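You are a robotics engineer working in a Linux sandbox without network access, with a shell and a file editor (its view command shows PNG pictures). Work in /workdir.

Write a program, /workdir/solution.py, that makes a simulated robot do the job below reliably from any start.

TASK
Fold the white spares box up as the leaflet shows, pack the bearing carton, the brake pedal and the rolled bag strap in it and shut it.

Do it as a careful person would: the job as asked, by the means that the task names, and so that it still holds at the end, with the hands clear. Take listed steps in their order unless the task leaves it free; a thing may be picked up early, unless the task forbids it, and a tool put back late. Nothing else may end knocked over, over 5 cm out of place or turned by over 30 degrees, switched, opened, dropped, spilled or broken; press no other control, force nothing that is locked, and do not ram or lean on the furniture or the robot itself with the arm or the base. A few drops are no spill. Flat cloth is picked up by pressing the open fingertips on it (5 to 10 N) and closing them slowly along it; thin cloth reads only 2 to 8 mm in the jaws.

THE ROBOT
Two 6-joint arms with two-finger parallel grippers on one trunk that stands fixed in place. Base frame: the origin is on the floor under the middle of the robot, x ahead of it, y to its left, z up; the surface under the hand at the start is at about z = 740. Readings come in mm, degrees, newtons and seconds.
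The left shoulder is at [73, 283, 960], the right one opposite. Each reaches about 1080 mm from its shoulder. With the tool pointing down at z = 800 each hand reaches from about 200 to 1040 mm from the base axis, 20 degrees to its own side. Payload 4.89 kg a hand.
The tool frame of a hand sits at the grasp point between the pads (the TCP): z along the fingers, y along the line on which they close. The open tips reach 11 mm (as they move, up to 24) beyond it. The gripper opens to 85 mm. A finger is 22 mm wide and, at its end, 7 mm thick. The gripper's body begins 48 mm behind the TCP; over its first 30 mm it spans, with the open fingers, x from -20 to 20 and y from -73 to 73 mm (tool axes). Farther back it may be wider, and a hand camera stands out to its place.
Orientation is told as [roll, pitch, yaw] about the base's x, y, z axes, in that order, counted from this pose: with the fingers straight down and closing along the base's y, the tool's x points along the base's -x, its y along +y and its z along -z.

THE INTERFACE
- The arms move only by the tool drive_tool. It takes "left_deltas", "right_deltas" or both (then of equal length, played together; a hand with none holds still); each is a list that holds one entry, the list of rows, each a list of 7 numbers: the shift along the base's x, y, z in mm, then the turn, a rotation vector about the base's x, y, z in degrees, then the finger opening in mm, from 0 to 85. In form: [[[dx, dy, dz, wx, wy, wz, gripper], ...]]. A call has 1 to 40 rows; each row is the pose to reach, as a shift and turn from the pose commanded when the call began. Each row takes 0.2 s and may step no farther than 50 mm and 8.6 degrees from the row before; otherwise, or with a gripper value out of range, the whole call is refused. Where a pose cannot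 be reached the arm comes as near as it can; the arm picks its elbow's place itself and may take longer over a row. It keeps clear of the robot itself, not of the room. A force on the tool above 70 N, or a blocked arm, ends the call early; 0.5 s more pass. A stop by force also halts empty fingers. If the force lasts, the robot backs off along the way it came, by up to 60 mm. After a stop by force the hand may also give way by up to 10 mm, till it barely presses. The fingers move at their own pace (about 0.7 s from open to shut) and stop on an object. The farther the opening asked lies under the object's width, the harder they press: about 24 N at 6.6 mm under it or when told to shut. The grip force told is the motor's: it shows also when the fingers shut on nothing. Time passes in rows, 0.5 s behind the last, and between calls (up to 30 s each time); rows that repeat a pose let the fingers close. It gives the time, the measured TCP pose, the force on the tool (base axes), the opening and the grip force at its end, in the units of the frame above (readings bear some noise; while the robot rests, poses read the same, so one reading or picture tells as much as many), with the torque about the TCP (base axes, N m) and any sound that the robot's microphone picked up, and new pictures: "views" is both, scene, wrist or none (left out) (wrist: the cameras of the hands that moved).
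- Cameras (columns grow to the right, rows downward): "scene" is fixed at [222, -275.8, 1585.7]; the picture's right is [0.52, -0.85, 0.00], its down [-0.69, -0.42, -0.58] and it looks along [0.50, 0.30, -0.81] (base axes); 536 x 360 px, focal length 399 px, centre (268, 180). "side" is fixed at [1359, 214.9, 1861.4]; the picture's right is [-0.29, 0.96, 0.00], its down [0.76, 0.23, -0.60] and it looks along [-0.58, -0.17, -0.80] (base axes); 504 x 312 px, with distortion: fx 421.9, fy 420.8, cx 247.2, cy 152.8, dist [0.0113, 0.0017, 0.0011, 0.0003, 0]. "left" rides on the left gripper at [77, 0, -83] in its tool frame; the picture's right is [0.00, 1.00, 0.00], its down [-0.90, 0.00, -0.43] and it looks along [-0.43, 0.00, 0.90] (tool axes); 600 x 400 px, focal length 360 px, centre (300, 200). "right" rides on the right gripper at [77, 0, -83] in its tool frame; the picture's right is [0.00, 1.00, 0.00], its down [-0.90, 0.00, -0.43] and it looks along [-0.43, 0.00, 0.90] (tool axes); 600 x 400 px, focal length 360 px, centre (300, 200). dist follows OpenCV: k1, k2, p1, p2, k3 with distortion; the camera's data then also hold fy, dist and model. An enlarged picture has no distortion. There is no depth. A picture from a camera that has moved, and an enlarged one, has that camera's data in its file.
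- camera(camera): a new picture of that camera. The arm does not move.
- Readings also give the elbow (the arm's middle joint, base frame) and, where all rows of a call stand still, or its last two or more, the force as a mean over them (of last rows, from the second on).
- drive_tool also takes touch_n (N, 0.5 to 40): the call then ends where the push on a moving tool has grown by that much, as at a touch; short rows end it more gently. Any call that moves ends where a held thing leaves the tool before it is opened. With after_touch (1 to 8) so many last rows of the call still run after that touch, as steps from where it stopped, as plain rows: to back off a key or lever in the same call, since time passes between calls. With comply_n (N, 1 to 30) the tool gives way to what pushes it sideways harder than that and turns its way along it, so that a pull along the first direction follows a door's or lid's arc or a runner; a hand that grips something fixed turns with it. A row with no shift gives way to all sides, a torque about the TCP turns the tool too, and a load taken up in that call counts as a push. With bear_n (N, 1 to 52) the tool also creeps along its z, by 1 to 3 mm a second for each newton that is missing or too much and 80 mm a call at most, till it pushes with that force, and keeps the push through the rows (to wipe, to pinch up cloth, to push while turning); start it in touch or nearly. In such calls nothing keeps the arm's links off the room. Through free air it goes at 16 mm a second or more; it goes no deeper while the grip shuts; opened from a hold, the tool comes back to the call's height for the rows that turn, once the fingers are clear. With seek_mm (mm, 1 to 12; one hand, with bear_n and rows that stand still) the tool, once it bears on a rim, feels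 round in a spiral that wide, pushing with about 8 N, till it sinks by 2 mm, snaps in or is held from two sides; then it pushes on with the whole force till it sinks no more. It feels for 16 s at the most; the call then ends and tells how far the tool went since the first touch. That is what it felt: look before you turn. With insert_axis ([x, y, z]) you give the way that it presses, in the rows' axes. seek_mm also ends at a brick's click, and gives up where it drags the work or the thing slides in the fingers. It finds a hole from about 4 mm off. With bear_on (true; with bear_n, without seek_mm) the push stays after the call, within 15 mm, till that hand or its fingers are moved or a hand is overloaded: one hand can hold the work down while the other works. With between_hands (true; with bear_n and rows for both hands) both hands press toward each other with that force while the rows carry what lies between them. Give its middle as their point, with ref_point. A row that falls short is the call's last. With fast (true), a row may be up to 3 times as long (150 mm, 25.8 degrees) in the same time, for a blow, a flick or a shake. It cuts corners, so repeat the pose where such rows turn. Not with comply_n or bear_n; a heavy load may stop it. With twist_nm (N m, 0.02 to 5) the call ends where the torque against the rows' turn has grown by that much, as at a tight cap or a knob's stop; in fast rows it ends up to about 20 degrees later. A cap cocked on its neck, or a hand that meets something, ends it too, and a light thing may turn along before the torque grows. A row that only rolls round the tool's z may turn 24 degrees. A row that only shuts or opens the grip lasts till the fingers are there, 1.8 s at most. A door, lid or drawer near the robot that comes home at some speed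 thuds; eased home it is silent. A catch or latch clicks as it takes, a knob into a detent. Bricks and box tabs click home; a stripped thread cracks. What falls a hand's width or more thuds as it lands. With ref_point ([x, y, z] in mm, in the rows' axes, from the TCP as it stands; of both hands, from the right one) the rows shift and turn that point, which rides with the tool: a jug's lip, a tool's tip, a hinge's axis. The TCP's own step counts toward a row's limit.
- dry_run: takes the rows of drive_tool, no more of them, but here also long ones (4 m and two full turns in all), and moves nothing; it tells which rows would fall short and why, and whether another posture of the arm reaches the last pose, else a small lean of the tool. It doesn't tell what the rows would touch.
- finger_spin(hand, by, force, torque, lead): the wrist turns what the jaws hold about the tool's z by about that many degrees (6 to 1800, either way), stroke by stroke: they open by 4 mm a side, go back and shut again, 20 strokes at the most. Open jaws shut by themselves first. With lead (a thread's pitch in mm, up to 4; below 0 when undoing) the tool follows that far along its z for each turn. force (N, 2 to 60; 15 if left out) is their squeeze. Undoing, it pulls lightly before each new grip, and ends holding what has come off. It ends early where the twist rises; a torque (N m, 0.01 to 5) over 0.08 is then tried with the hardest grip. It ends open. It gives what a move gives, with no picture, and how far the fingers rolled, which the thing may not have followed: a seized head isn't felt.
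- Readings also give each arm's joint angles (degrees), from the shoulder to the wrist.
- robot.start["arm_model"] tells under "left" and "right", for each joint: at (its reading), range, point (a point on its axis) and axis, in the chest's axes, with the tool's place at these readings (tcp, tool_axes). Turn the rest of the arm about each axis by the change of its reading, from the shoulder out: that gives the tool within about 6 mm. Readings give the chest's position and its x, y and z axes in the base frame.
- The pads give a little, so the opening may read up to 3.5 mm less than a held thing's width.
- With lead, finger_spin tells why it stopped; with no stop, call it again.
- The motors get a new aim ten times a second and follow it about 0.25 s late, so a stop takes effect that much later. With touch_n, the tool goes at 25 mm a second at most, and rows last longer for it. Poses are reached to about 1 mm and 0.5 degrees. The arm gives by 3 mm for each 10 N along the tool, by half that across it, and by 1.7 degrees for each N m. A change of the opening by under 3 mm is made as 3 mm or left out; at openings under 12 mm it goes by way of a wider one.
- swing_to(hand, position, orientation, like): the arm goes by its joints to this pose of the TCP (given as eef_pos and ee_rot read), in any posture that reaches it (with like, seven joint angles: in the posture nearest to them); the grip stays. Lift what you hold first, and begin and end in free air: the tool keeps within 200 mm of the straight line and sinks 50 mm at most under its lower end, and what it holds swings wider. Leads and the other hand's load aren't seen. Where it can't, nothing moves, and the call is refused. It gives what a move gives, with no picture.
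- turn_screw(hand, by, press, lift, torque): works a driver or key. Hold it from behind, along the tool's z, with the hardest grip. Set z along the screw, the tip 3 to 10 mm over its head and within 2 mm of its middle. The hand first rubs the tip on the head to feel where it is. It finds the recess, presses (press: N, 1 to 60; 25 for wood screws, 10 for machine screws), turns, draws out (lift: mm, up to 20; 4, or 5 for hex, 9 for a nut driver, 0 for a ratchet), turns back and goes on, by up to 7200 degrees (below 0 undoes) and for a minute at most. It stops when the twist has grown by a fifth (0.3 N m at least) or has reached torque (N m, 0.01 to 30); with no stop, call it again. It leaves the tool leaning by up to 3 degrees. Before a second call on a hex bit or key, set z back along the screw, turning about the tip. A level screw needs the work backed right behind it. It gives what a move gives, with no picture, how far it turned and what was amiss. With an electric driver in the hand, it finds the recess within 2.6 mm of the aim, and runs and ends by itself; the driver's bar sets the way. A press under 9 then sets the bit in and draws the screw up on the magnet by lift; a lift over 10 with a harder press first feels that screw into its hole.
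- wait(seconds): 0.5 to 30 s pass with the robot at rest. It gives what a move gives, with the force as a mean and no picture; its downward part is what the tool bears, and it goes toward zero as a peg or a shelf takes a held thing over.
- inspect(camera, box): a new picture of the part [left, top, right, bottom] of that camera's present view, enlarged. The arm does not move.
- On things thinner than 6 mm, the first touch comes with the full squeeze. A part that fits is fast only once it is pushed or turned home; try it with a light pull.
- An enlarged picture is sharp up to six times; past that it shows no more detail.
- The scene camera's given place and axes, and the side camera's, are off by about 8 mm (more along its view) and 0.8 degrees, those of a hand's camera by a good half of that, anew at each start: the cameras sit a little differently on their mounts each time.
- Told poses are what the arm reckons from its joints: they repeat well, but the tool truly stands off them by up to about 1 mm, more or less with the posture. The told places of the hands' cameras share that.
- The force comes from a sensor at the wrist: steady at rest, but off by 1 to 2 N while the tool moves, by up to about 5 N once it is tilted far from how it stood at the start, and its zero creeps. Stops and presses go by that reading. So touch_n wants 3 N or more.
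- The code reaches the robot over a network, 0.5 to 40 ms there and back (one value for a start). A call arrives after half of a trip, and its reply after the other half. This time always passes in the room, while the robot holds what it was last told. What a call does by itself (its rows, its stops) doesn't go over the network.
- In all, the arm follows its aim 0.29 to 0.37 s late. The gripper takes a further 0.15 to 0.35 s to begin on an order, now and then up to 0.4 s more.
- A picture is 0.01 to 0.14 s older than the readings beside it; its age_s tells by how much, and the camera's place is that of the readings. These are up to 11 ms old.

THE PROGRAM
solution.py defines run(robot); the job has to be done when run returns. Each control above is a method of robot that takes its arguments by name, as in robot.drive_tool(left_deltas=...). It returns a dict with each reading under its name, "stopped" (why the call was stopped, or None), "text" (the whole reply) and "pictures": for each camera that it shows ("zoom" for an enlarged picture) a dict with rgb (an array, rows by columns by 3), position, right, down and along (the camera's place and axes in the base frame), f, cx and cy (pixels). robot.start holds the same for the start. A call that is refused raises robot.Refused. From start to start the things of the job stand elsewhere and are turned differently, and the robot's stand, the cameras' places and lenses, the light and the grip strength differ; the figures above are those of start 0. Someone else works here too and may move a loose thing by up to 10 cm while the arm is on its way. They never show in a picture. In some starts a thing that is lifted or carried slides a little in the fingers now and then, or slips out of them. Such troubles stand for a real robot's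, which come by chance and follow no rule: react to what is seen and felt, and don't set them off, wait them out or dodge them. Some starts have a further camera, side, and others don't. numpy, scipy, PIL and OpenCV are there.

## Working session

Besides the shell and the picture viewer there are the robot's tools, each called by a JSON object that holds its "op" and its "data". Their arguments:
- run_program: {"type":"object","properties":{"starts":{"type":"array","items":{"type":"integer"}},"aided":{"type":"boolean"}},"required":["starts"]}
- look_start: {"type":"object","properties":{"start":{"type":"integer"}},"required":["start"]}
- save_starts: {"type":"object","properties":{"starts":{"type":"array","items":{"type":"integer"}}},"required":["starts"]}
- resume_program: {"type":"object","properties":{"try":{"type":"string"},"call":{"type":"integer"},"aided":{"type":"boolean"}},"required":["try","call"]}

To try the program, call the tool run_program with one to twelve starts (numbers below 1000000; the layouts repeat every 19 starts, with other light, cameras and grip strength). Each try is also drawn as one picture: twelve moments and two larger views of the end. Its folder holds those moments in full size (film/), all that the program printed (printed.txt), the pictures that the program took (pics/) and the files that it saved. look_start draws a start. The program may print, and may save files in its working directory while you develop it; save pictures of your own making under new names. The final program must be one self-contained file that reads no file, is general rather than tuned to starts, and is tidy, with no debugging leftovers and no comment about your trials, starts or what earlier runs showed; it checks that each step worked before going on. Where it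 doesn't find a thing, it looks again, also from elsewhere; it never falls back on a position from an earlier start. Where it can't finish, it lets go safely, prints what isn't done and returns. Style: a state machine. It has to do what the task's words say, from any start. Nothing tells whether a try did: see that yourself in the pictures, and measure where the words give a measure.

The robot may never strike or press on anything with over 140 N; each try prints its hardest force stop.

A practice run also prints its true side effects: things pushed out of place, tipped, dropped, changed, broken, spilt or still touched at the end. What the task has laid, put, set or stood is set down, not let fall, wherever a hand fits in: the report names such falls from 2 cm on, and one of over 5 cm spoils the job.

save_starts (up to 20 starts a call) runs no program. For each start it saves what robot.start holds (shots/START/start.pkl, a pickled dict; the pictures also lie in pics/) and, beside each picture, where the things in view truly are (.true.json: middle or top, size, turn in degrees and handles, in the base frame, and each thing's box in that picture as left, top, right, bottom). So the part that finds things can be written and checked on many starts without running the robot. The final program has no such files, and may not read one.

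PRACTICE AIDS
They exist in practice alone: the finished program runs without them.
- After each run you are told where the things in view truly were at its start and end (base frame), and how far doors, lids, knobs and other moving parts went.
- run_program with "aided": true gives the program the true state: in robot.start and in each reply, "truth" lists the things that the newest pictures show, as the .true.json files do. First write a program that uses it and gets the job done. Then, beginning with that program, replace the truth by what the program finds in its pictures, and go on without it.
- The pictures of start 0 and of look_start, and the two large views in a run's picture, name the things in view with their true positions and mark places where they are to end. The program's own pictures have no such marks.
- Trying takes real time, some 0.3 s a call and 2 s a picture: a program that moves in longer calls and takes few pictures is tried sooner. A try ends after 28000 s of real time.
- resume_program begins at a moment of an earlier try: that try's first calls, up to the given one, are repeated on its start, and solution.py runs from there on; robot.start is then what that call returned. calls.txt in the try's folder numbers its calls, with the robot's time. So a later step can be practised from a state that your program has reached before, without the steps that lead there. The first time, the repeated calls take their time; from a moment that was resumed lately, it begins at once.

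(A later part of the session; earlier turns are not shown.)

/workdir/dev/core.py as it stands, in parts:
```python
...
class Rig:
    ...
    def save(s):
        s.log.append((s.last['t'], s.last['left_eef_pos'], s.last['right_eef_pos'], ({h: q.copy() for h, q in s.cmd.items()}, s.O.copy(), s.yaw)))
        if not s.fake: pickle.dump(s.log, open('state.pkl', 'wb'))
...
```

```bash
cd /workdir; ls; ls dev
```

```text
dev
pics
runs
shots
solution.py
start0
tmp
core.py
e1.py
e2.py
e3.py
e4.py
e5.py
e6.py
e7.py
fake.py
last.sh
mk.sh
mont.py
old
ops.py
s1.py
util.py
```

```bash
cd /workdir; cat dev/core.py
```

```text
import numpy as np, cv2, pickle, time
from PIL import Image
from scipy.spatial.transform import Rotation
np.set_printoptions(precision=1, suppress=True, linewidth=200)
HANDS = ('left', 'right')
X, Y, Z = np.eye(3)
TIP = 23.8
DOWN = np.diag([-1., 1., -1.])
def vec(*a): return np.array(a, float)
def sin(d): return np.sin(np.radians(d))
def cos(d): return np.cos(np.radians(d))
def heading(d): return vec(cos(d), sin(d), 0)
def turn(w): return Rotation.from_rotvec(w, degrees=True).as_matrix()
def rotvec(R): return Rotation.from_matrix(R).as_rotvec(degrees=True)
def wrap(d, period=360): return (d + period/2) % period - period/2
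def tip_rise(g): return TIP - 24.1 + 57 - np.sqrt(57**2 - (g/2 - 6.3)**2)
def aim(p, cam, toward=0, lean=0, grip=0):
    """x y z of the shut fingertips, camera side, lean (x, y), opening"""
    return vec(*p, cam, lean*cos(toward), lean*sin(toward), grip)
def axes(q): return turn(vec(-q[5], q[4], 0)) @ turn(Z*(q[3] - 180)) @ DOWN
def tcp(q): return q[:3] - TIP*axes(q)[:, 2]
def shifted(q, d=(0, 0, 0), grip=None):
    q = q.copy(); q[:3] += d
    if grip is not None: q[6] = grip
    return q
FINGER = np.array([(a*x, y, h) for x, y, h in ((8, 0, 0), (8, 6, 0), (11, 6, 3), (7, 11, 6.5), (7, 12.5, 11)) for a in (1, -1)])
def foremost(q, d):
    P = np.vstack([FINGER*(1, s, -1) + (0, s*q[6]/2, -tip_rise(q[6])) for s in (1, -1)]) @ axes(q).T
    h = P @ d; w = np.exp((h - h.max())/.2)
    return w @ P/w.sum()
def touching(q, point, d):
    q = q.copy(); q[:3] = point - foremost(q, d); return q
def by_pad(q, point, d):
    """the pose that puts the tip of the pad facing along d at point"""
    R = axes(q); q = q.copy()
    q[:3] = point + R[:, 1]*np.sign(R[:, 1] @ d)*q[6]/2 + R[:, 2]*tip_rise(q[6]); return q
def standing(q, z):
    q = q.copy(); q[2] = z - foremost(q, -Z)[2]; return q

def arm_points(h, q):
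    side = 1 if h == 'left' else -1
    R = axes(q); pan = vec(60, 420*side, 960)
    w3 = q[:3] - 266*R[:, 2]; d = w3 - pan
    a = np.degrees(np.arctan2(d[1], d[0]) + side*np.arcsin(min(1, 134/np.hypot(d[0], d[1]))))
    out = heading(a + 90*side)
    k = np.cross(out*side, -R[:, 2]); w2 = w3 - 100*k/np.linalg.norm(k); w1 = w2 + 127*out
    d = w1 - pan + 7*out; span = np.linalg.norm(d); u = d/span
    x = min(425, (span**2 + 425**2 - 392**2)/(2*span))
    elbow = pan - 7*out + x*u + np.sqrt(425**2 - x**2)*np.cross(u, out*side)
    return w3, w2, w1, elbow, 817 - span
def body(h, q):
    w3, w2, w1, elbow, _ = arm_points(h, q); g = q[6]/2
    hand = np.array([(0, s*y, -z, r) for s in (1, -1) for y, z, r in ((g+2, 8, 11), (g+2, 28, 12), (g+12, 52, 17), (max(g, 20)+16, 72, 19), (44, 90, 19))]
                    + [(0, 0, -95, 30), (0, 0, -140, 40), (78, 0, -122, 30), (48, 0, -128, 20), (-42, 0, -124, 18)])
    B = [np.c_[q[:3] + hand[:, :3] @ axes(q).T, hand[:, 3]]]
    for a, b, n in ((q[:3] + .6*(w3 - q[:3]), w3 + .08*(w3 - q[:3]), 5), (w3, w2 + .2*(w2 - w3), 5), (w2, w1 + .15*(w1 - w2), 5), (w1, elbow, 10)):
        B.append(np.c_[np.linspace(a, b, n), np.full(n, 42)])
    return np.vstack(B)
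def clearance(ql, qr):
    A, B = body('left', ql), body('right', qr)
    return (np.linalg.norm(A[:, None, :3] - B[:, :3], axis=2) - A[:, 3:] - B[:, 3]).min()

class Rig:
    def __init__(s, robot):
        s.r = robot; s.T = {}; s.note(robot.start)
        s.cmd = {h: s.meas(h) for h in HANDS}
        for h in HANDS:
            if s.cmd[h][6] < 1.5: s.cmd[h][6] = 0
        s.O = vec(0, 0, 740); s.yaw = 0
        s.log = []
        if robot.start['t'] > 0:
            import glob
            for f in sorted(glob.glob('/workdir/runs/*/state.pkl')):
                for t, pl, pr, st in pickle.load(open(f, 'rb')):
                    if abs(t - robot.start['t']) < .4 and np.allclose(np.r_[pl, pr], np.r_[robot.start['left_eef_pos'], robot.start['right_eef_pos']], atol=.5): s.cmd, s.O, s.yaw = st
            print('resumed', s.O, s.yaw)
    def save(s):
        s.log.append((s.last['t'], s.last['left_eef_pos'], s.last['right_eef_pos'], ({h: q.copy() for h, q in s.cmd.items()}, s.O.copy(), s.yaw)))
        if not s.fake: pickle.dump(s.log, open('state.pkl', 'wb'))
    def note(s, r):
        if 'left_eef_pos' in r: s.last = r
        for t in r.get('truth', []) or []: s.T[t['name'].replace('white spares box ', '')] = t
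        return r
    def meas(s, h):
        R = Rotation.from_euler('xyz', s.last[h+'_ee_rot'], degrees=True).as_matrix() @ DOWN
        up = -R[:, 2]; k = np.hypot(*up[:2]); lean = up[:2]/max(k, 1e-9)*np.degrees(np.arctan2(k, up[2]))
        x = (turn(vec(lean[1], -lean[0], 0)) @ R)[:, 0]
        mid = 160 if h == 'left' else 200
        cam = mid + wrap(np.degrees(np.arctan2(x[1], x[0])) - mid)
        return vec(*(s.last[h+'_eef_pos'] + TIP*R[:, 2]), cam, *lean, np.clip(s.last[h+'_opening'], 0, 85))
    def F(s, h): return turn(-Z*s.yaw) @ s.last[h+'_ft_force']
    def world(s, q):
        B = turn(Z*s.yaw); return vec(*(s.O + B @ q[:3]), q[3] + s.yaw, *(B[:2, :2] @ q[4:6]), q[6])
    def local(s, q):
        B = turn(-Z*s.yaw); return vec(*(B @ (q[:3] - s.O)), q[3] - s.yaw, *(B[:2, :2] @ q[4:6]), q[6])
    def here(s, h): return s.local(s.cmd[h])
    def go(s, W, mm=30, deg=7, hold=0, **kw):
        for h in W:
            m = s.meas(h)
            if np.linalg.norm(s.F(h)) < 2 and np.linalg.norm(m[:3]-s.cmd[h][:3]) > 2.5:
                print('   off', h, m-s.cmd[h])
        rows = {h: [s.cmd[h]] for h in W}
        for i in range(len(next(iter(W.values())))):
            k = 1
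            for h in W:
                d = W[h][i] - rows[h][-1]; a = np.linalg.norm(d[3:6])
                k = max(k, np.linalg.norm(d[:3])/mm, a/deg)
            k = int(np.ceil(k - 1e-6))
            for h in W: rows[h] += list(np.linspace(rows[h][-1], W[h][i], k+1)[1:])
        rows = {h: r[1:] + r[-1:]*hold for h, r in rows.items()}
        N = len(next(iter(rows.values())))
        gap = [clearance(*[rows[h][i] if h in rows else s.meas(h) for h in HANDS]) for i in range(N)]
        if min(gap) < 12:
            i = np.argmin(gap); Q = [rows[h][i] if h in rows else s.meas(h) for h in HANDS]; A, B = body('left', Q[0]), body('right', Q[1])
            D = np.linalg.norm(A[:, None, :3] - B[:, :3], axis=2) - A[:, 3:] - B[:, 3]
            print('   GAP', np.round(min(gap)), 'row', i, 'of', N, *np.unravel_index(D.argmin(), D.shape), *[s.local(q).round() for q in Q])
        assert min(gap) > 0
        for h in rows: assert min(arm_points(h, q)[4] for q in rows[h]) > 5, 'reach'
        for a in range(0, N, 40):
            args = {h+'_deltas': [[[*map(float, tcp(q)-tcp(s.cmd[h])), *map(float, rotvec(axes(q) @ axes(s.cmd[h]).T)), float(w)] for q in rows[h][a:a+40] for w in [q[6]]]] for h in W}
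            r = s.note(s.r.drive_tool(**args, **kw))
            for h in W: s.cmd[h] = rows[h][a:a+40][-1].copy()
            for ln in r['text'].split('\n'):
                if 'sound' in ln.lower() or 'short' in ln.lower(): print('   >>', ln[:200])
            if r['stopped']:
                print('   STOP', r['stopped'][:150])
                for h in HANDS: s.cmd[h][:6] = s.meas(h)[:6]
                break
        s.save(); return r
    def mv(s, h, L, **kw): return s.go({h: [s.world(q) for q in L]}, **kw)
    def wait(s, t):
        while t > 0: s.note(s.r.wait(seconds=min(t, 30))); t -= 30
        s.save()
    def look(s, cams=('scene', 'side')):
        for c in cams: s.note(s.r.camera(camera=c))
    def frame(s):
        b = s.T['white spares box']; s.O = vec(b['centre'][0], b['centre'][1], 740); s.yaw = b['yaw']
    def P(s, *p): return s.O + turn(Z*s.yaw) @ vec(*p)
    def st(s, tag=''):
        print(tag, 't=%.0f' % s.last['t'], *[' '.join(f"{h[0]}:{s.local(s.meas(h))[:3]}F{s.F(h)}o{s.last[h+'_opening']:.1f}".split()) for h in HANDS if s.meas(h)[2] < 900])
    def ang(s, tag='', look=True):
        if look: s.look(('side',))
        b = s.T['white spares box']
        print('   ', tag, 'box', turn(-Z*s.yaw) @ (b['centre']-s.O), b['yaw'], b['tilt'], ' '.join(''.join(w[0] for w in k.split())+'=%.0f' % t['now'] for k, t in sorted(s.T.items()) if 'now' in t and abs(t['now']) > .5))
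    def zoom(s, name, p, cam='scene', w=300):
        c = s.r.camera(camera=cam)['pictures'][cam]
        d = s.P(*p) - c['position']; z = d @ c['along']
        u = c['cx']+c['f']*(d@c['right'])/z; v = c['cy']+c['f']*(d@c['down'])/z; k = c['f']*w/z/2
        H, Wd = c['rgb'].shape[:2]
        r = s.note(s.r.inspect(camera=cam, box=[int(max(0,u-k)), int(max(0,v-k*.67)), int(min(Wd,u+k)), int(min(H,v+k*.67))]))
        Image.fromarray(r['pictures']['zoom']['rgb']).save(name+'.png')
```

```bash
cd /workdir; cat dev/ops.py; for f in e4 e5 e6 e7 s1; do echo "#### $f"; cat dev/$f.py; done
```

```text
class Ops(Rig):
    fake = False
    def up(s, h, z=130):
        q = s.here(h)
        if q[2] < z: s.mv(h, [shifted(q, Z*(z-q[2]))])
    def over(s, h, q, z=110, **kw):
        """travel at height z to above q, then down to q"""
        a = s.here(h); L = []
        if a[2] < z: L.append(shifted(a, Z*(z-a[2])))
        s.mv(h, L+[shifted(q, Z*(max(z, q[2])-q[2])), q], mm=40, deg=8, **kw)
    def park(s, h):
        s.up(h); s.go({h: [aim((560, 330 if h == 'left' else -330, 960), 180)]}, mm=45, deg=8)
    def hold(s, h, q, press=18, z=3, via=110):
        q = standing(q, z)
        s.over(h, shifted(q, Z*4), via); zero = s.F(h)
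        s.mv(h, [shifted(q, -Z*press - vec(*q[4:6], 0)*.1)], mm=4, hold=1); f = s.F(h) - zero
        s.mv(h, [shifted(s.here(h), f*(1, 1, 0)/2.6)], hold=1); print('hold', f, s.F(h) - zero, s.local(s.meas(h))[:3] - q[:3])
    def pick(s, h, t, cam):
        q = aim((t['centre'][0], t['centre'][1], 743), cam, grip=62)
        s.over(h, s.local(q)); s.mv(h, [shifted(s.here(h), grip=0)], hold=1); s.st('grip')
    def place(s, h, q, z):
        s.over(h, shifted(q, Z*3, 0), z)
        s.mv(h, [shifted(q, grip=0)], mm=3); s.st('set')
        s.mv(h, [shifted(q, grip=52)], hold=1); s.up(h)
    def stage1(s, h, c, a, L, cam, top=85, load=13, leave=True, spiral=0, tilt=0):
        u = heading(a); half = 6
        at = lambda r, t: aim(c + u*(half + r*cos(t) + 1.5*sin(t)) + Z*(1.5 - 1.5*cos(t) + r*sin(t) - half*sin(tilt*t/top)), cam, a, tilt*t/top)
        s.over(h, shifted(at(L+6, 0), Z*4), 40)
        s.mv(h, [shifted(at(L+6, 0), -Z)], mm=3)
        r = L-load/2.6
        for i in range(4):
            s.mv(h, [shifted(at(r, 0), -Z)], mm=3)
            f = s.F(h) @ u
            if f > load-1 or s.fake: break
            r -= min(4, (load+1.5-f)/2.3)
        s.st('r=%.1f' % r)
        step = 5 if L < 60 else 2.5
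        s.mv(h, [at(r - spiral*min(1, t/15), t) for t in np.arange(step, top+1, step)]); s.st('lifted')
        assert s.fake or s.F(h) @ (u*cos(top) + Z*sin(top)) > 1 or s.F(h) @ u > 1.5
        if leave: s.mv(h, [at(r+12, top)], mm=4)
    def stage2(s, h, c, a, L, cam, top, r=33, lean=30, wait=0):
        u = heading(a); c = c + Z*1.5
        def arc(t):
            n = u*sin(t) - Z*cos(t)
            return touching(aim(c, cam, a, lean*np.clip((170-t)/70, 0, 1)), c + r*(u*cos(t) + Z*sin(t)) + 1.5*n, -n if t > 86 else -u)
        q = standing(touching(aim(c, cam, a, lean), c + u*(L+6), -u), 2)
        s.mv(h, [shifted(q, Z*45), q], mm=15, deg=8)
        s.mv(h, [shifted(q, -u*(L+6-r*.85))] + [arc(t) for t in np.linspace(35, top, 12)], mm=8, hold=1); s.st('over'); s.ang()
        s.wait(wait)
        s.mv(h, [arc(t) for t in np.linspace(top, 75, 7)], mm=10); s.up(h, 80)
    def ear(s, h, sx, sy, cam, top=155, r=38):
        c = vec(91.4*sx, 63.3*sy, 0); e0 = Y*sy; e1 = -X*sx
        arc = lambda t, z=10: aim(c + r*(e0*cos(t) + e1*sin(t)) + 14.5*(e0*sin(t) - e1*cos(t)) + Z*z, cam)
        s.over(h, arc(-45), 80)
        s.mv(h, [arc(t) for t in np.linspace(-35, top, 18)], hold=1); s.st('ear')
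        s.mv(h, [arc(t) for t in np.linspace(top, 65, 7)] + [arc(65, 80)], mm=20)
    def drag(s, pl, pr, O, yaw):
        Q = {'left': standing(aim((*pl, 0), 90+20-s.yaw, 90-s.yaw, 10), 3), 'right': standing(aim((*pr, 0), 270-20-s.yaw, -90-s.yaw, 10), 3)}
        W = {h: s.world(q) for h, q in Q.items()}
        s.go({h: [shifted(W[h], Z*120), shifted(W[h], Z*3)] for h in HANDS}, mm=40, deg=8)
        s.go({h: [shifted(W[h], -Z*4)] for h in HANDS}, mm=3, hold=1); s.st('press')
        P = {h: [] for h in HANDS}
        for t in np.linspace(0, 1, 21)[1:]:
            B = turn(Z*(s.yaw + t*(yaw-s.yaw))); o = s.O + t*(vec(*O, 740)-s.O)
            for h in HANDS:
                w = W[h].copy(); w[:3] = o + B @ Q[h][:3] - Z*4; P[h].append(w)
        s.go(P, mm=10); s.st('dragged')
        s.go({h: [shifted(s.cmd[h], Z*120)] for h in HANDS})
    def chain(s, t1, t2, r, lean, grip=0, cam=360):
        e = lambda t: vec(0, -cos(t), sin(t)); t = t1 + t2; n = vec(0, -sin(t), -cos(t))
        return touching(aim((0, 0, 0), cam, -90, lean, grip), vec(0, -66.6, 1.5) + 45.1*e(t1) + r*e(t) + 1.5*n, -n)
    def steer(s, h, sx, cam, O, yaw):
        q = aim((91.4*sx, 0, 14), cam, grip=44)
        s.over(h, q, 80); q = shifted(q, grip=0); s.mv(h, [q], hold=2); s.st('handle')
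        O0, y0, P = s.O.copy(), s.yaw, []
        for t in np.linspace(0, 1, 21)[1:]:
            s.O = O0 + t*(vec(*O, 740) - O0); s.yaw = y0 + t*(yaw - y0); P.append(s.world(q))
        s.go({h: P}, mm=15, deg=4); s.st('steered')
        s.mv(h, [shifted(q, grip=44)], hold=2); s.up(h, 80); s.ang()
    def front(s):
        s.over('right', aim((40, -260, 70), 360), 70)
        s.hold('left', aim((0, -77, 0), 90, 90, 28), via=70)
        s.stage1('right', vec(0, -111.7, 0), -90, 50.3, 360, top=65, tilt=20)
        s.over('right', aim((0, -185, 70), 360, -90, 45, 36), 70)
        s.over('left', aim((0, 35, 40), 90, 90, 28), 40); s.ang(); s.frame()
        s.hold('left', aim((0, 35, 0), 90, 90, 28), press=14, via=20)
        H = vec(0, -66.6, 1.5)
        def scoop(t, r, lean): return by_pad(aim((0, 0, 0), 360, -90, lean, 36), H + r*vec(0, -cos(t), sin(t)), Y)
        s.mv('right', [standing(scoop(0, 110, 45), 20), standing(scoop(0, 110, 45), 1), standing(scoop(0, 86, 45), 1)], mm=8)
        s.mv('right', [scoop(t, 83-t/8, 45-max(0, t-30)*.3) for t in np.arange(10, 111, 10)], mm=6); s.st('raised'); s.ang()
        s.wait(5)
        def push(t, r): return by_pad(aim((0, 0, 0), 360, -90, 50, 40), H + r*vec(0, -cos(t), sin(t)), -Y)
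        def vee(wt, iw, r, za):
            e = lambda t: vec(0, sin(t), cos(t)); t = wt + iw
            B = H + 45.1*Z + 6.6*e(wt) + r*e(t) + 1.5*e(t - 90); A = vec(0, -68.1, za); d = B - A
            return by_pad(aim((0, 0, 0), 360, -90, np.degrees(np.arctan2(d[2], d[1])), np.linalg.norm(d)), B, -Y)
        s.mv('right', [scoop(80, 73, 30), scoop(60, 76, 35), scoop(45, 85, 40), scoop(45, 125, 45), push(35, 125), push(40, 95), push(50, 70)], mm=12)
        s.mv('right', [push(t, 68) for t in (60, 70, 80, 90, 100)], mm=6); s.st('100'); s.ang()
        s.mv('right', [vee(60, 5, 20, 28), vee(80, 10, 22, 21)], mm=4); s.st('80'); s.ang()
        s.mv('right', [vee(90, 20, 24, 20)], mm=3); s.st('90/20'); s.ang()
        s.mv('right', [vee(90, 45, 27, 20)], mm=2, deg=3); s.st('90/45'); s.ang()
        s.mv('right', [vee(90, 70, 31, 16)], mm=2, deg=3); s.st('90/70'); s.ang()
        s.mv('right', [aim((0, -63.3, 12), 360, grip=0)], mm=2, deg=3, hold=4); s.st('shut'); s.ang()
        s.mv('right', [aim((0, -58, 12), 360, grip=36)], hold=3); s.st('open'); s.ang()
    def tray(s, t, grip):
        """pinch on the left side wall with the tray turned t about the back crease"""
        H = vec(0, 66.6, 1.5)
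        return aim(H + turn(-X*t) @ (vec(-91.4, 5, 22) - H), 90, 90, t - 45, grip)
    def back(s, q, d): return shifted(q, -axes(q)[:, 2]*d)
#### e4
def run(robot):
    s = Ops(robot); s.frame()
    s.pick('right', s.T['brake pedal'], 201)
    s.place('right', s.local(aim((765, -310, 743), 225)), 40)
    s.pick('right', s.T['bearing carton'], 197)
    s.place('right', s.local(aim((700, -265, 743), 225)), 40)
    s.over('right', aim((160, 0, 100), 270))
    s.hold('left', aim((-40, 0, 0), 270, -110, 20))
    s.stage1('right', vec(91.4, 0, 0), 0, 45.3, 270)
    s.stage2('right', vec(91.4, 0, 0), 0, 45.3, 270, 165, r=35, wait=30)
    s.park('left'); s.ang(); s.frame()
    s.steer('right', 1, 270, (570, 0), -55); s.look(); s.frame()
    s.hold('right', aim((25, 0, 0), 360, 0, 28))
    s.stage1('left', vec(-91.4, 0, 0), 180, 45.3, 270)
    s.stage2('left', vec(-91.4, 0, 0), 180, 45.3, 270, 165, r=35, wait=30); s.ang(); s.wait(10); s.ang()
    s.ear('left', -1, 1, 180); s.ear('left', -1, -1, 180)
    s.over('right', aim((160, 0, 100), 360)); s.look(); s.ang(); s.frame()
    s.hold('left', aim((-25, 0, 0), 180, 180, 28))
    s.ear('right', 1, 1, 360); s.ear('right', 1, -1, 360); s.ang()
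    s.front()
    s.park('right'); s.park('left'); s.ang()
    s.zoom('c', (0, -30, 20), 'side', 280)
#### e5
def run(robot):
    s = Ops(robot); s.look(); s.frame(); s.O = s.O - turn(Z*s.yaw) @ vec(.6, .8, 0)
    s.cmd['right'] = s.world(aim((0, -63.3, 12), 360, grip=0))
    s.cmd['left'] = s.world(shifted(s.local(s.meas('left')), -Z*14))
    s.st('0'); print(s.last['right_grip_force'])
    for z in (18, 22, 26, 30):
        s.mv('right', [aim((0, -63.3, z), 360, grip=0)], mm=2, hold=2); s.st('z%d' % z); s.ang()
    for z in (24, 18, 12, 8):
        s.mv('right', [aim((0, -63.3, z), 360, grip=0)], mm=2, hold=2); s.st('z%d' % z); s.ang()
    s.mv('right', [aim((0, -58, 12), 360, grip=36)], hold=3); s.st('open'); s.ang()
    s.park('right'); s.park('left'); s.ang()
    s.zoom('c', (0, -30, 20), 'side', 280)
#### e6
def run(robot):
    s = Ops(robot); s.look(); s.frame()
    s.over('right', aim((0, -62, 54), 360), 110)
    for z in (44, 40, 36):
        r = s.mv('right', [aim((0, -62, z), 360)], mm=2, hold=1); s.st('seat'); s.ang()
    s.up('right'); s.ang()
    s.hold('right', aim((30, 186, 0), 360, 0, 28))
    s.over('left', s.back(s.tray(0, 36), 60))
    s.mv('left', [s.tray(0, 36)], mm=15); s.mv('left', [s.tray(0, 0)], hold=2)
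    s.mv('left', [s.tray(t, 0) for t in range(5, 94, 4)]); s.st('tilt'); s.ang()
    s.wait(15)
    s.mv('left', [s.tray(t, 0) for t in range(88, 51, -4)]); s.st('back')
    s.mv('left', [s.tray(52, 36)], hold=2); s.mv('left', [s.back(s.tray(52, 36), 70)]); s.ang()
    s.mv('left', [aim((-150, 186, 110), 270)])
    s.stage1('left', vec(-86.8, 186, 0), 180, 37.2, 270)
    s.stage2('left', vec(-86.8, 186, 0), 180, 37.2, 270, 168, r=29, wait=25); s.ang()
    s.mv('left', [aim((-60, 300, 80), 180)])
    s.stage1('left', vec(0, 234.5, 0), 90, 37, 180)
    s.stage2('left', vec(0, 234.5, 0), 90, 37, 180, 104, r=27); s.ang()
    s.over('right', aim((160, 186, 80), 270), 80)
    s.hold('left', aim((-30, 186, 0), 180, 180, 28), via=80)
    s.stage1('right', vec(86.8, 186, 0), 0, 37.2, 270)
    s.stage2('right', vec(86.8, 186, 0), 0, 37.2, 270, 168, r=29, wait=25); s.ang()
    s.park('right')
    s.up('left'); s.mv('left', [s.back(s.tray(52, 36), 70)]); s.ang()
    s.mv('left', [s.tray(52, 36)], mm=15); s.mv('left', [s.tray(52, 0)], hold=2)
    s.mv('left', [s.tray(t, 0) for t in range(48, -1, -4)]); s.st('down'); s.ang()
    s.mv('left', [s.tray(0, 36)], hold=2); s.mv('left', [s.back(s.tray(0, 36), 80)]); s.park('left'); s.ang()
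    s.zoom('c', (0, 50, 40), 'side', 380)
#### e7
def run(robot):
    s = Ops(robot)
    for h in HANDS: s.cmd[h] = s.meas(h); s.cmd[h][6] = round(s.cmd[h][6])
    s.look(); s.frame()
    s.pick('right', s.T['brake pedal'], 225); s.place('right', aim((0, 2, 6), 270), 90)
    s.pick('right', s.T['bearing carton'], 226); s.place('right', aim((49, 2, 6), 360), 90)
    s.over('right', aim((0, -130, 90), 270, -90, 35))
    s.pick('left', s.T['rolled bag strap'], 125); s.place('left', aim((-46, 2, 6), 180), 170); s.ang()
    s.hold('right', aim((0, -62, 0), 270, -90, 35), press=8, z=48, via=90)
    e = lambda t: vec(0, cos(t), sin(t)); H = vec(0, 66.6, 1.5); K = H + 45*Z
    def behind(p, t, lean=28): return touching(aim(p, 90, 90, lean), p, e(max(t, 62) + 90))
    s.up('left', 190); s.over('left', behind(H + 168*e(42) + vec(0, 8, -25), 62), 190)
    s.mv('left', [behind(H + 150*e(t) + 1.5*e(t-90), t) for t in range(40, 91, 5)], mm=10); s.st('bw'); s.ang()
    s.mv('left', [behind(K + (105 - (t-90)*.6)*e(t) + 1.5*e(t-90), t) for t in range(95, 141, 5)], mm=10); s.st('140'); s.ang()
    s.mv('right', [shifted(s.here('right'), Z*12), aim((0, -130, 70), 270, -90, 35), aim((0, -130, 130), 360, -90, 15, 48)])
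    s.mv('left', [behind(K + (105 - (t-90)*.6)*e(t) + 1.5*e(t-90), t) for t in (145, 150)], mm=10); s.st('150'); s.ang()
    def vee(eps, phi, rA=22, rB=28):
        t = 180 - eps; C = K + 122.9*e(t)
        A = C + rA*e(t + phi) + 1.5*e(t + phi - 90); B = C - rB*e(t) + 1.5*e(t - 90); d = B - A
        return by_pad(aim((0, 0, 0), 360, -90, max(12, np.degrees(np.arctan2(d[2], d[1]))), np.linalg.norm(d)), A, Y)
    s.mv('right', [shifted(vee(27, 55), Z*30), vee(27, 55)], mm=12); s.st('vee'); s.ang()
    stop = lambda y, z: touching(aim((0, 0, 0), 90, 90, 20), vec(0, y, z), -Y)
    s.mv('left', [shifted(s.here('left'), vec(0, 10, 15)), stop(85, 70), stop(85, 36), stop(67.5, 36)], mm=10); s.st('stop'); s.ang()
    for a in ((26, 70), (25, 90), (23, 108), (16, 106), (11.5, 103)):
        s.mv('right', [vee(*a)], mm=3, deg=3, hold=1); s.st(str(a)); s.ang()
    def press(eps): return by_pad(aim((0, 0, 0), 360, -90, 25, 54), K + 95*e(180 - eps) + 1.5*Z, -Y)
    s.mv('right', [press(11.5)], mm=3, hold=2); s.st('open'); s.ang()
    s.mv('right', [press(-1)], mm=3, hold=2); s.st('down'); s.ang()
    s.wait(10)
    s.up('right', 100); s.ang()
    s.mv('left', [stop(85, 36)]); s.ang()
    s.park('left'); s.park('right'); s.wait(20); s.ang()
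    s.zoom('c', (0, 0, 40), 'side', 300); s.zoom('d', (0, 0, 40), 'scene', 300)
#### s1
def viewing(target, height, cam, tilt=25.6):
    q = aim((0, 0, 0), cam, cam + 180, 25.6 - tilt, 85); R = axes(q)
    along = R @ vec(-.43, 0, .9)
    q[:3] = vec(*target[:2], 740) + along*height/along[2] - R @ vec(77, 0, -83 - TIP); return q
def run(robot):
    s = Ops(robot); P = []; T = dict(s.T)
    def snap(h):
        if not s.fake: P.append(dict(s.note(robot.camera(camera=h))['pictures'][h], hand=h))
    home = {'left': viewing((680, 120), 520, 90), 'right': viewing((680, -20), 520, 270)}
    s.go({h: [home[h]] for h in HANDS}, mm=45, deg=8, hold=1); snap('left'); snap('right'); s.frame()
    c = (660, 30)
    for h, o, cams in (('left', 'right', (235, 165, 90)), ('right', 'left', (125, 195, 270))):
        s.go({o: [aim((500, 400 if o == 'left' else -400, 1150), 180, grip=85)]}, mm=45, deg=8)
        for cam, tilt, z in zip(cams, (26, 14, 26), (380, 420, 360)):
            s.go({h: [viewing(c, z, cam, tilt)]}, mm=45, deg=8, hold=1); snap(h)
        for n in (['rolled bag strap'] if h == 'left' else ['brake pedal', 'bearing carton']):
            if n in s.T:
                Q = [viewing(s.T[n]['centre'], 230, 165 if h == 'left' else 195, t) for t in range(18, 60, 4)]
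                s.go({h: [next(q for q in Q if arm_points(h, q)[4] > 25)]}, mm=45, deg=8, hold=1); snap(h)
        s.go({h: [aim((520, 200 if h == 'left' else -200, 1100), 180, grip=85)]}, mm=45, deg=8)
    if not s.fake: pickle.dump((P, s.T, T), open('survey.pkl', 'wb'))
```

```bash
cd /workdir; cat dev/util.py dev/fake.py dev/mk.sh dev/mont.py dev/last.sh; ls runs | tail -15; ls shots/0 shots/0/pics; cat shots/0/pics/*scene*.true.json | head -c 3500
```

```text
import numpy as np, cv2, pickle, json, glob
def proj(p, P):
    d = np.asarray(P,float) - np.asarray(p['position'])
    z = d @ np.asarray(p['along'])
    x = d @ np.asarray(p['right']) / z; y = d @ np.asarray(p['down']) / z
    if 'dist' in p:
        k1,k2,p1,p2,k3 = p['dist']; r2=x*x+y*y
        s=1+k1*r2+k2*r2**2+k3*r2**3
        x,y = x*s+2*p1*x*y+p2*(r2+2*x*x), y*s+p1*(r2+2*y*y)+2*p2*x*y
    return np.stack([p['cx']+p['f']*x, p['cy']+p.get('fy',p['f'])*y],-1)
def mosaic(pics, P):
    acc=np.zeros(P.shape[:2]+(3,)); w=np.zeros(P.shape[:2])
    for p in pics:
        uv=proj(p,P).astype(np.float32)-0.5
        h,wd=p['rgb'].shape[:2]
        im=cv2.remap(p['rgb'],uv[...,0],uv[...,1],cv2.INTER_LINEAR)
        m=np.clip(np.minimum(np.minimum(uv[...,0],wd-1-uv[...,0]),np.minimum(uv[...,1],h-1-uv[...,1])),0,None)**2
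        acc+=im*m[...,None]; w+=m
    return (acc/np.maximum(w,1e-9)[...,None]).astype(np.uint8)
def loadpic(base):
    from PIL import Image
    p=json.load(open(base+'.json')); p['rgb']=np.array(Image.open(base+'.png').convert('RGB')); return p
def truth(s):
    T={}
    for f in glob.glob(f'/workdir/shots/{s}/pics/*.true.json'):
        for t in json.load(open(f))['things']: T[t['name']]=t
    return T
"""kinematic stand-in for the robot: checks rows, clearance and reach offline"""
import sys, pickle, runpy, numpy as np
from scipy.spatial.transform import Rotation as Rot
sys.path.insert(0,'/workdir/dev'); from util import truth
D=np.diag([-1.,1,-1])
class Fake:
    Refused=ValueError
    def __init__(s,start,box=None):
        s.start=pickle.load(open(f'/workdir/shots/{start}/start.pkl','rb')); s.S=dict(s.start); s.t=0
        s.T=truth(start)
        if box: s.T['white spares box'].update(centre=[box[0],box[1],741],yaw=box[2])
        s.start['truth']=list(s.T.values())
    def rep(s): return dict(s.S,t=s.t,stopped=None,text='',truth=list(s.T.values()))
    def drive_tool(s,**k):
        for h in('left','right'):
            if h+'_deltas' not in k: continue
            rows=np.array(k[h+'_deltas'][0]); assert len(rows)<=40
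            d=np.diff(np.vstack([np.zeros(7),rows]),axis=0); assert np.linalg.norm(d[:,:3],axis=1).max()<=50, 'step'
            R=Rot.from_rotvec(np.vstack([np.zeros(3),rows[:,3:6]]),degrees=True); assert np.degrees((R[1:]*R[:-1].inv()).magnitude()).max()<=8.6,'turn'
            s.S[h+'_eef_pos']=np.array(s.S[h+'_eef_pos'])+rows[-1,:3]
            s.S[h+'_ee_rot']=(R[-1]*Rot.from_euler('xyz',s.S[h+'_ee_rot'],degrees=True)).as_euler('xyz',degrees=True); s.S[h+'_opening']=rows[-1,6]
        s.t+=.2*len(rows)+.5; return s.rep()
    def wait(s,seconds): s.t+=seconds; return s.rep()
    def camera(s,camera): return s.rep()
if __name__=='__main__':
    G=runpy.run_path('/workdir/solution.py'); O=G['Ops']
    O.st=O.ang=O.zoom=lambda *a,**k:None; O.fake=True; fr=O.frame; O.frame=lambda s: fr(s) if s.yaw==0 else None
    f=Fake(int(sys.argv[1]),[float(x) for x in sys.argv[2:]]); G['run'](f); print('ok',f.t)
#!/bin/bash
cd /workdir; cat dev/core.py dev/ops.py "$@" > solution.py
import sys
from PIL import Image, ImageDraw
import numpy as np
fs=sys.argv[2:]; n=int(sys.argv[1])
ims=[Image.open(f).convert('RGB') for f in fs]
w=max(i.width for i in ims); h=max(i.height for i in ims)
W=Image.new('RGB',(w*n,h*((len(ims)+n-1)//n)))
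for k,(i,f) in enumerate(zip(ims,fs)):
    a=np.array(i)/255.; i=Image.fromarray((a**0.7*255).astype(np.uint8))
    ImageDraw.Draw(i).text((4,4),f.split('/')[-1],fill=(255,255,0)); W.paste(i,(k%n*w,k//n*h))
W.save('/workdir/tmp/m.png')
#!/bin/bash
cd /workdir; date; d=$(ls -d runs/* | tail -1); echo $d; sed -E 's/[lr][bf]e=(8[5-9]|9[0-2]) //g; s/[lr]s=(89|90|91) ?//g' $d/printed.txt | cut -c1-150 | head -${1:-200}; tail -1 $d/calls.txt
020_start1
021_start1
022_start1
023_start1
024_start1
025_start1
026_start1
027_start0
027_start11
027_start13
027_start15
027_start17
027_start2
027_start4
027_start9
shots/0:
pics
start.pkl

shots/0/pics:
000_left.json
000_left.png
000_left.true.json
000_right.json
000_right.png
000_right.true.json
000_scene.json
000_scene.png
000_scene.true.json
000_side.json
000_side.png
000_side.true.json
{"time_s": 0.0, "things": [{"name": "white spares box", "centre": [601.0, 30.0, 742.0], "size": [183.0, 133.0, 3.0], "yaw": 24.0, "tilt": 0, "foot_top_z": [740.0, 743.0], "box": [212, 183, 278, 255]}, {"name": "bearing carton", "centre": [615.0, -209.0, 749.0], "size": [50.0, 40.0, 18.0], "yaw": -30.0, "tilt": 0, "foot_top_z": [740.0, 758.0], "box": [324, 245, 353, 272]}, {"name": "white spares box inside", "top": [600.0, 31.0, 743.0], "size": [156.0, 96.0], "yaw": 24.0}, {"name": "brake pedal", "centre": [387.0, -59.0, 748.0], "size": [54.0, 39.0, 16.0], "yaw": -125.0, "tilt": 0, "foot_top_z": [740.0, 756.0], "box": [215, 296, 238, 326]}, {"name": "rolled bag strap", "centre": [832.0, 202.0, 749.0], "size": [42.0, 42.0, 19.0], "yaw": -61.0, "tilt": 0, "foot_top_z": [740.0, 759.0], "box": [233, 120, 248, 135]}, {"name": "white spares box right lid wing", "centre": [622.0, 233.0, 742.0], "handles": [[629.0, 247.0, 742.0]], "moves": "turns", "axis": [0.41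, -0.91, 0.0], "pivot": [608.0, 223.0, 742.0], "now": 0.0, "shut_open": [90.0, 0.0], "box": [166, 168, 207, 183]}, {"name": "white spares box right back ear", "centre": [667.0, 157.0, 742.0], "handles": [[656.0, 173.0, 742.0]], "moves": "turns", "axis": [0.91, 0.41, 0.0], "pivot": [679.0, 135.0, 742.0], "now": 0.0, "shut_open": [90.0, 0.0], "box": [208, 169, 231, 183]}, {"name": "white spares box lid flap", "centre": [496.0, 260.0, 742.0], "handles": [[491.0, 269.0, 742.0]], "moves": "turns", "axis": [0.91, 0.41, 0.0], "pivot": [503.0, 243.0, 742.0], "now": -0.0, "shut_open": [90.0, 0.0], "box": [130, 180, 162, 236]}, {"name": "white spares box lid", "centre": [529.0, 187.0, 742.0], "moves": "turns", "axis": [0.91, 0.41, 0.0], "pivot": [554.0, 131.0, 741.0], "now": 0.1, "shut_open": [90.0, 0.0], "box": [142, 178, 209, 244]}, {"name": "box leaflet", "centre": [899.0, -247.0, 873.0], "size": [420.0, 193.0, 265.0], "yaw": -117.0, "tilt": 0, "foot_top_z": [740.0, 1005.0], "box": [322, 44, 529, 263]}, {"name": "white spares box back wall", "centre": [564.0, 111.0, 742.0], "moves": "turns", "axis": [0.91, 0.41, 0.0], "pivot": [573.0, 90.0, 742.0], "now": -0.1, "shut_open": [90.0, 0.0], "box": [193, 182, 227, 248]}, {"name": "white spares box right side", "centre": [704.0, 77.0, 742.0], "moves": "turns", "axis": [0.41, -0.91, 0.0], "pivot": [684.0, 67.0, 742.0], "now": -0.0, "shut_open": [90.0, 0.0], "box": [228, 170, 279, 188]}, {"name": "white spares box inner wall", "centre": [659.0, -98.0, 742.0], "handles": [[665.0, -111.0, 742.0]], "moves": "turns", "axis": [-0.91, -0.41, 0.0], "pivot": [650.0, -78.0, 742.0], "now": 0.0, "shut_open": [90.0, 0.0], "box": [292, 192, 316, 257]}, {"name": "white spares box left lid wing", "centre": [433.0, 147.0, 742.0], "handles": [[418.0, 151.0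, 742.0]], "moves": "turns", "axis": [-0.41, 0.91, 0.0], "pivot": [450.0, 151.0, 742.0], "now": 0.0, "shut_open": [90.0, 0.0], "box": [145, 238, 191, 256]}, {"name": "clamp bar", "centre": [979.0, 258.0, 744.0], "size": [110.0, 16.0, 8.0], "yaw": -135.0, "tilt": 0, "foot_top_z": [740.0, 748.0], "box": [247, 79, 259, 105]}, {"name": "white spares box wall top", "centre": [648.0, -75.0, 742.0], "moves": "turns", "axis": [-0.91, -0.41, 0.0], "pivot": [647.0, -72.0, 742.0], "now": 0.0, "shut_open": [90.0, 0.0], "box": [289, 191, 298, 256]}]}
```

```bash
cd /workdir; python3 - <<'E'
import pickle, numpy as np
from PIL import Image
ims=[]
for s in (4,11,13,9,0,17,2,15):
    P,T,T0=pickle.load(open(f'runs/027_start{s}/survey.pkl','rb'))
    print(s,len(P),P[0].keys() if s==4 else '', T['white spares box']['centre'],T['white spares box']['yaw'], [k for k in T if 'now' not in T[k]], P[0]['f'],P[1]['f'],P[0]['rgb'].shape)
    ims.append(np.hstack([P[0]['rgb'],P[1]['rgb']]))
Image.fromarray(np.vstack(ims[:4])).save('tmp/m.png')
Image.fromarray(np.vstack(ims[4:])).save('tmp/m2.png')
E
```

```text
4 11 dict_keys(['position', 'right', 'down', 'along', 'f', 'cx', 'cy', 'age_s', 'rgb', 'hand']) [716.0, 69.0, 742.0] 5.0 ['white spares box', 'bearing carton', 'inside', 'brake pedal', 'rolled bag strap', 'box leaflet', 'brass thumb nut', 'umbrella socket', 'clamp bar'] 360.3 360.3 (400, 600, 3)
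11 11  [655.0, 122.0, 741.0] -111.0 ['white spares box', 'bearing carton', 'inside', 'brake pedal', 'rolled bag strap', 'box leaflet', 'clamp bar', 'brass thumb nut', 'tee rack'] 360.3 360.3 (400, 600, 3)
13 11  [696.0, 3.0, 741.0] -168.0 ['white spares box', 'bearing carton', 'inside', 'brake pedal', 'rolled bag strap', 'box leaflet'] 360.3 360.3 (400, 600, 3)
9 11  [667.0, 21.0, 741.0] -120.0 ['white spares box', 'bearing carton', 'inside', 'brake pedal', 'rolled bag strap', 'box leaflet', 'clamp bar', 'brass thumb nut', 'umbrella socket'] 360.3 360.3 (400, 600, 3)
0 11  [601.0, 30.0, 742.0] 24.0 ['white spares box', 'bearing carton', 'inside', 'brake pedal', 'rolled bag strap', 'box leaflet', 'clamp bar', 'brass thumb nut', 'tee rack', 'umbrella socket'] 360.3 360.3 (400, 600, 3)
17 11  [570.0, 64.0, 741.0] -112.0 ['white spares box', 'bearing carton', 'inside', 'brake pedal', 'rolled bag strap', 'box leaflet', 'divot tool'] 360.3 360.3 (400, 600, 3)
2 11  [805.0, -86.0, 742.0] 10.0 ['white spares box', 'bearing carton', 'inside', 'brake pedal', 'rolled bag strap', 'clamp bar', 'brass thumb nut', 'box leaflet'] 360.3 360.3 (400, 600, 3)
15 11  [671.0, -18.0, 741.0] -174.0 ['white spares box', 'bearing carton', 'inside', 'brake pedal', 'rolled bag strap', 'divot tool'] 360.3 360.3 (400, 600, 3)
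```

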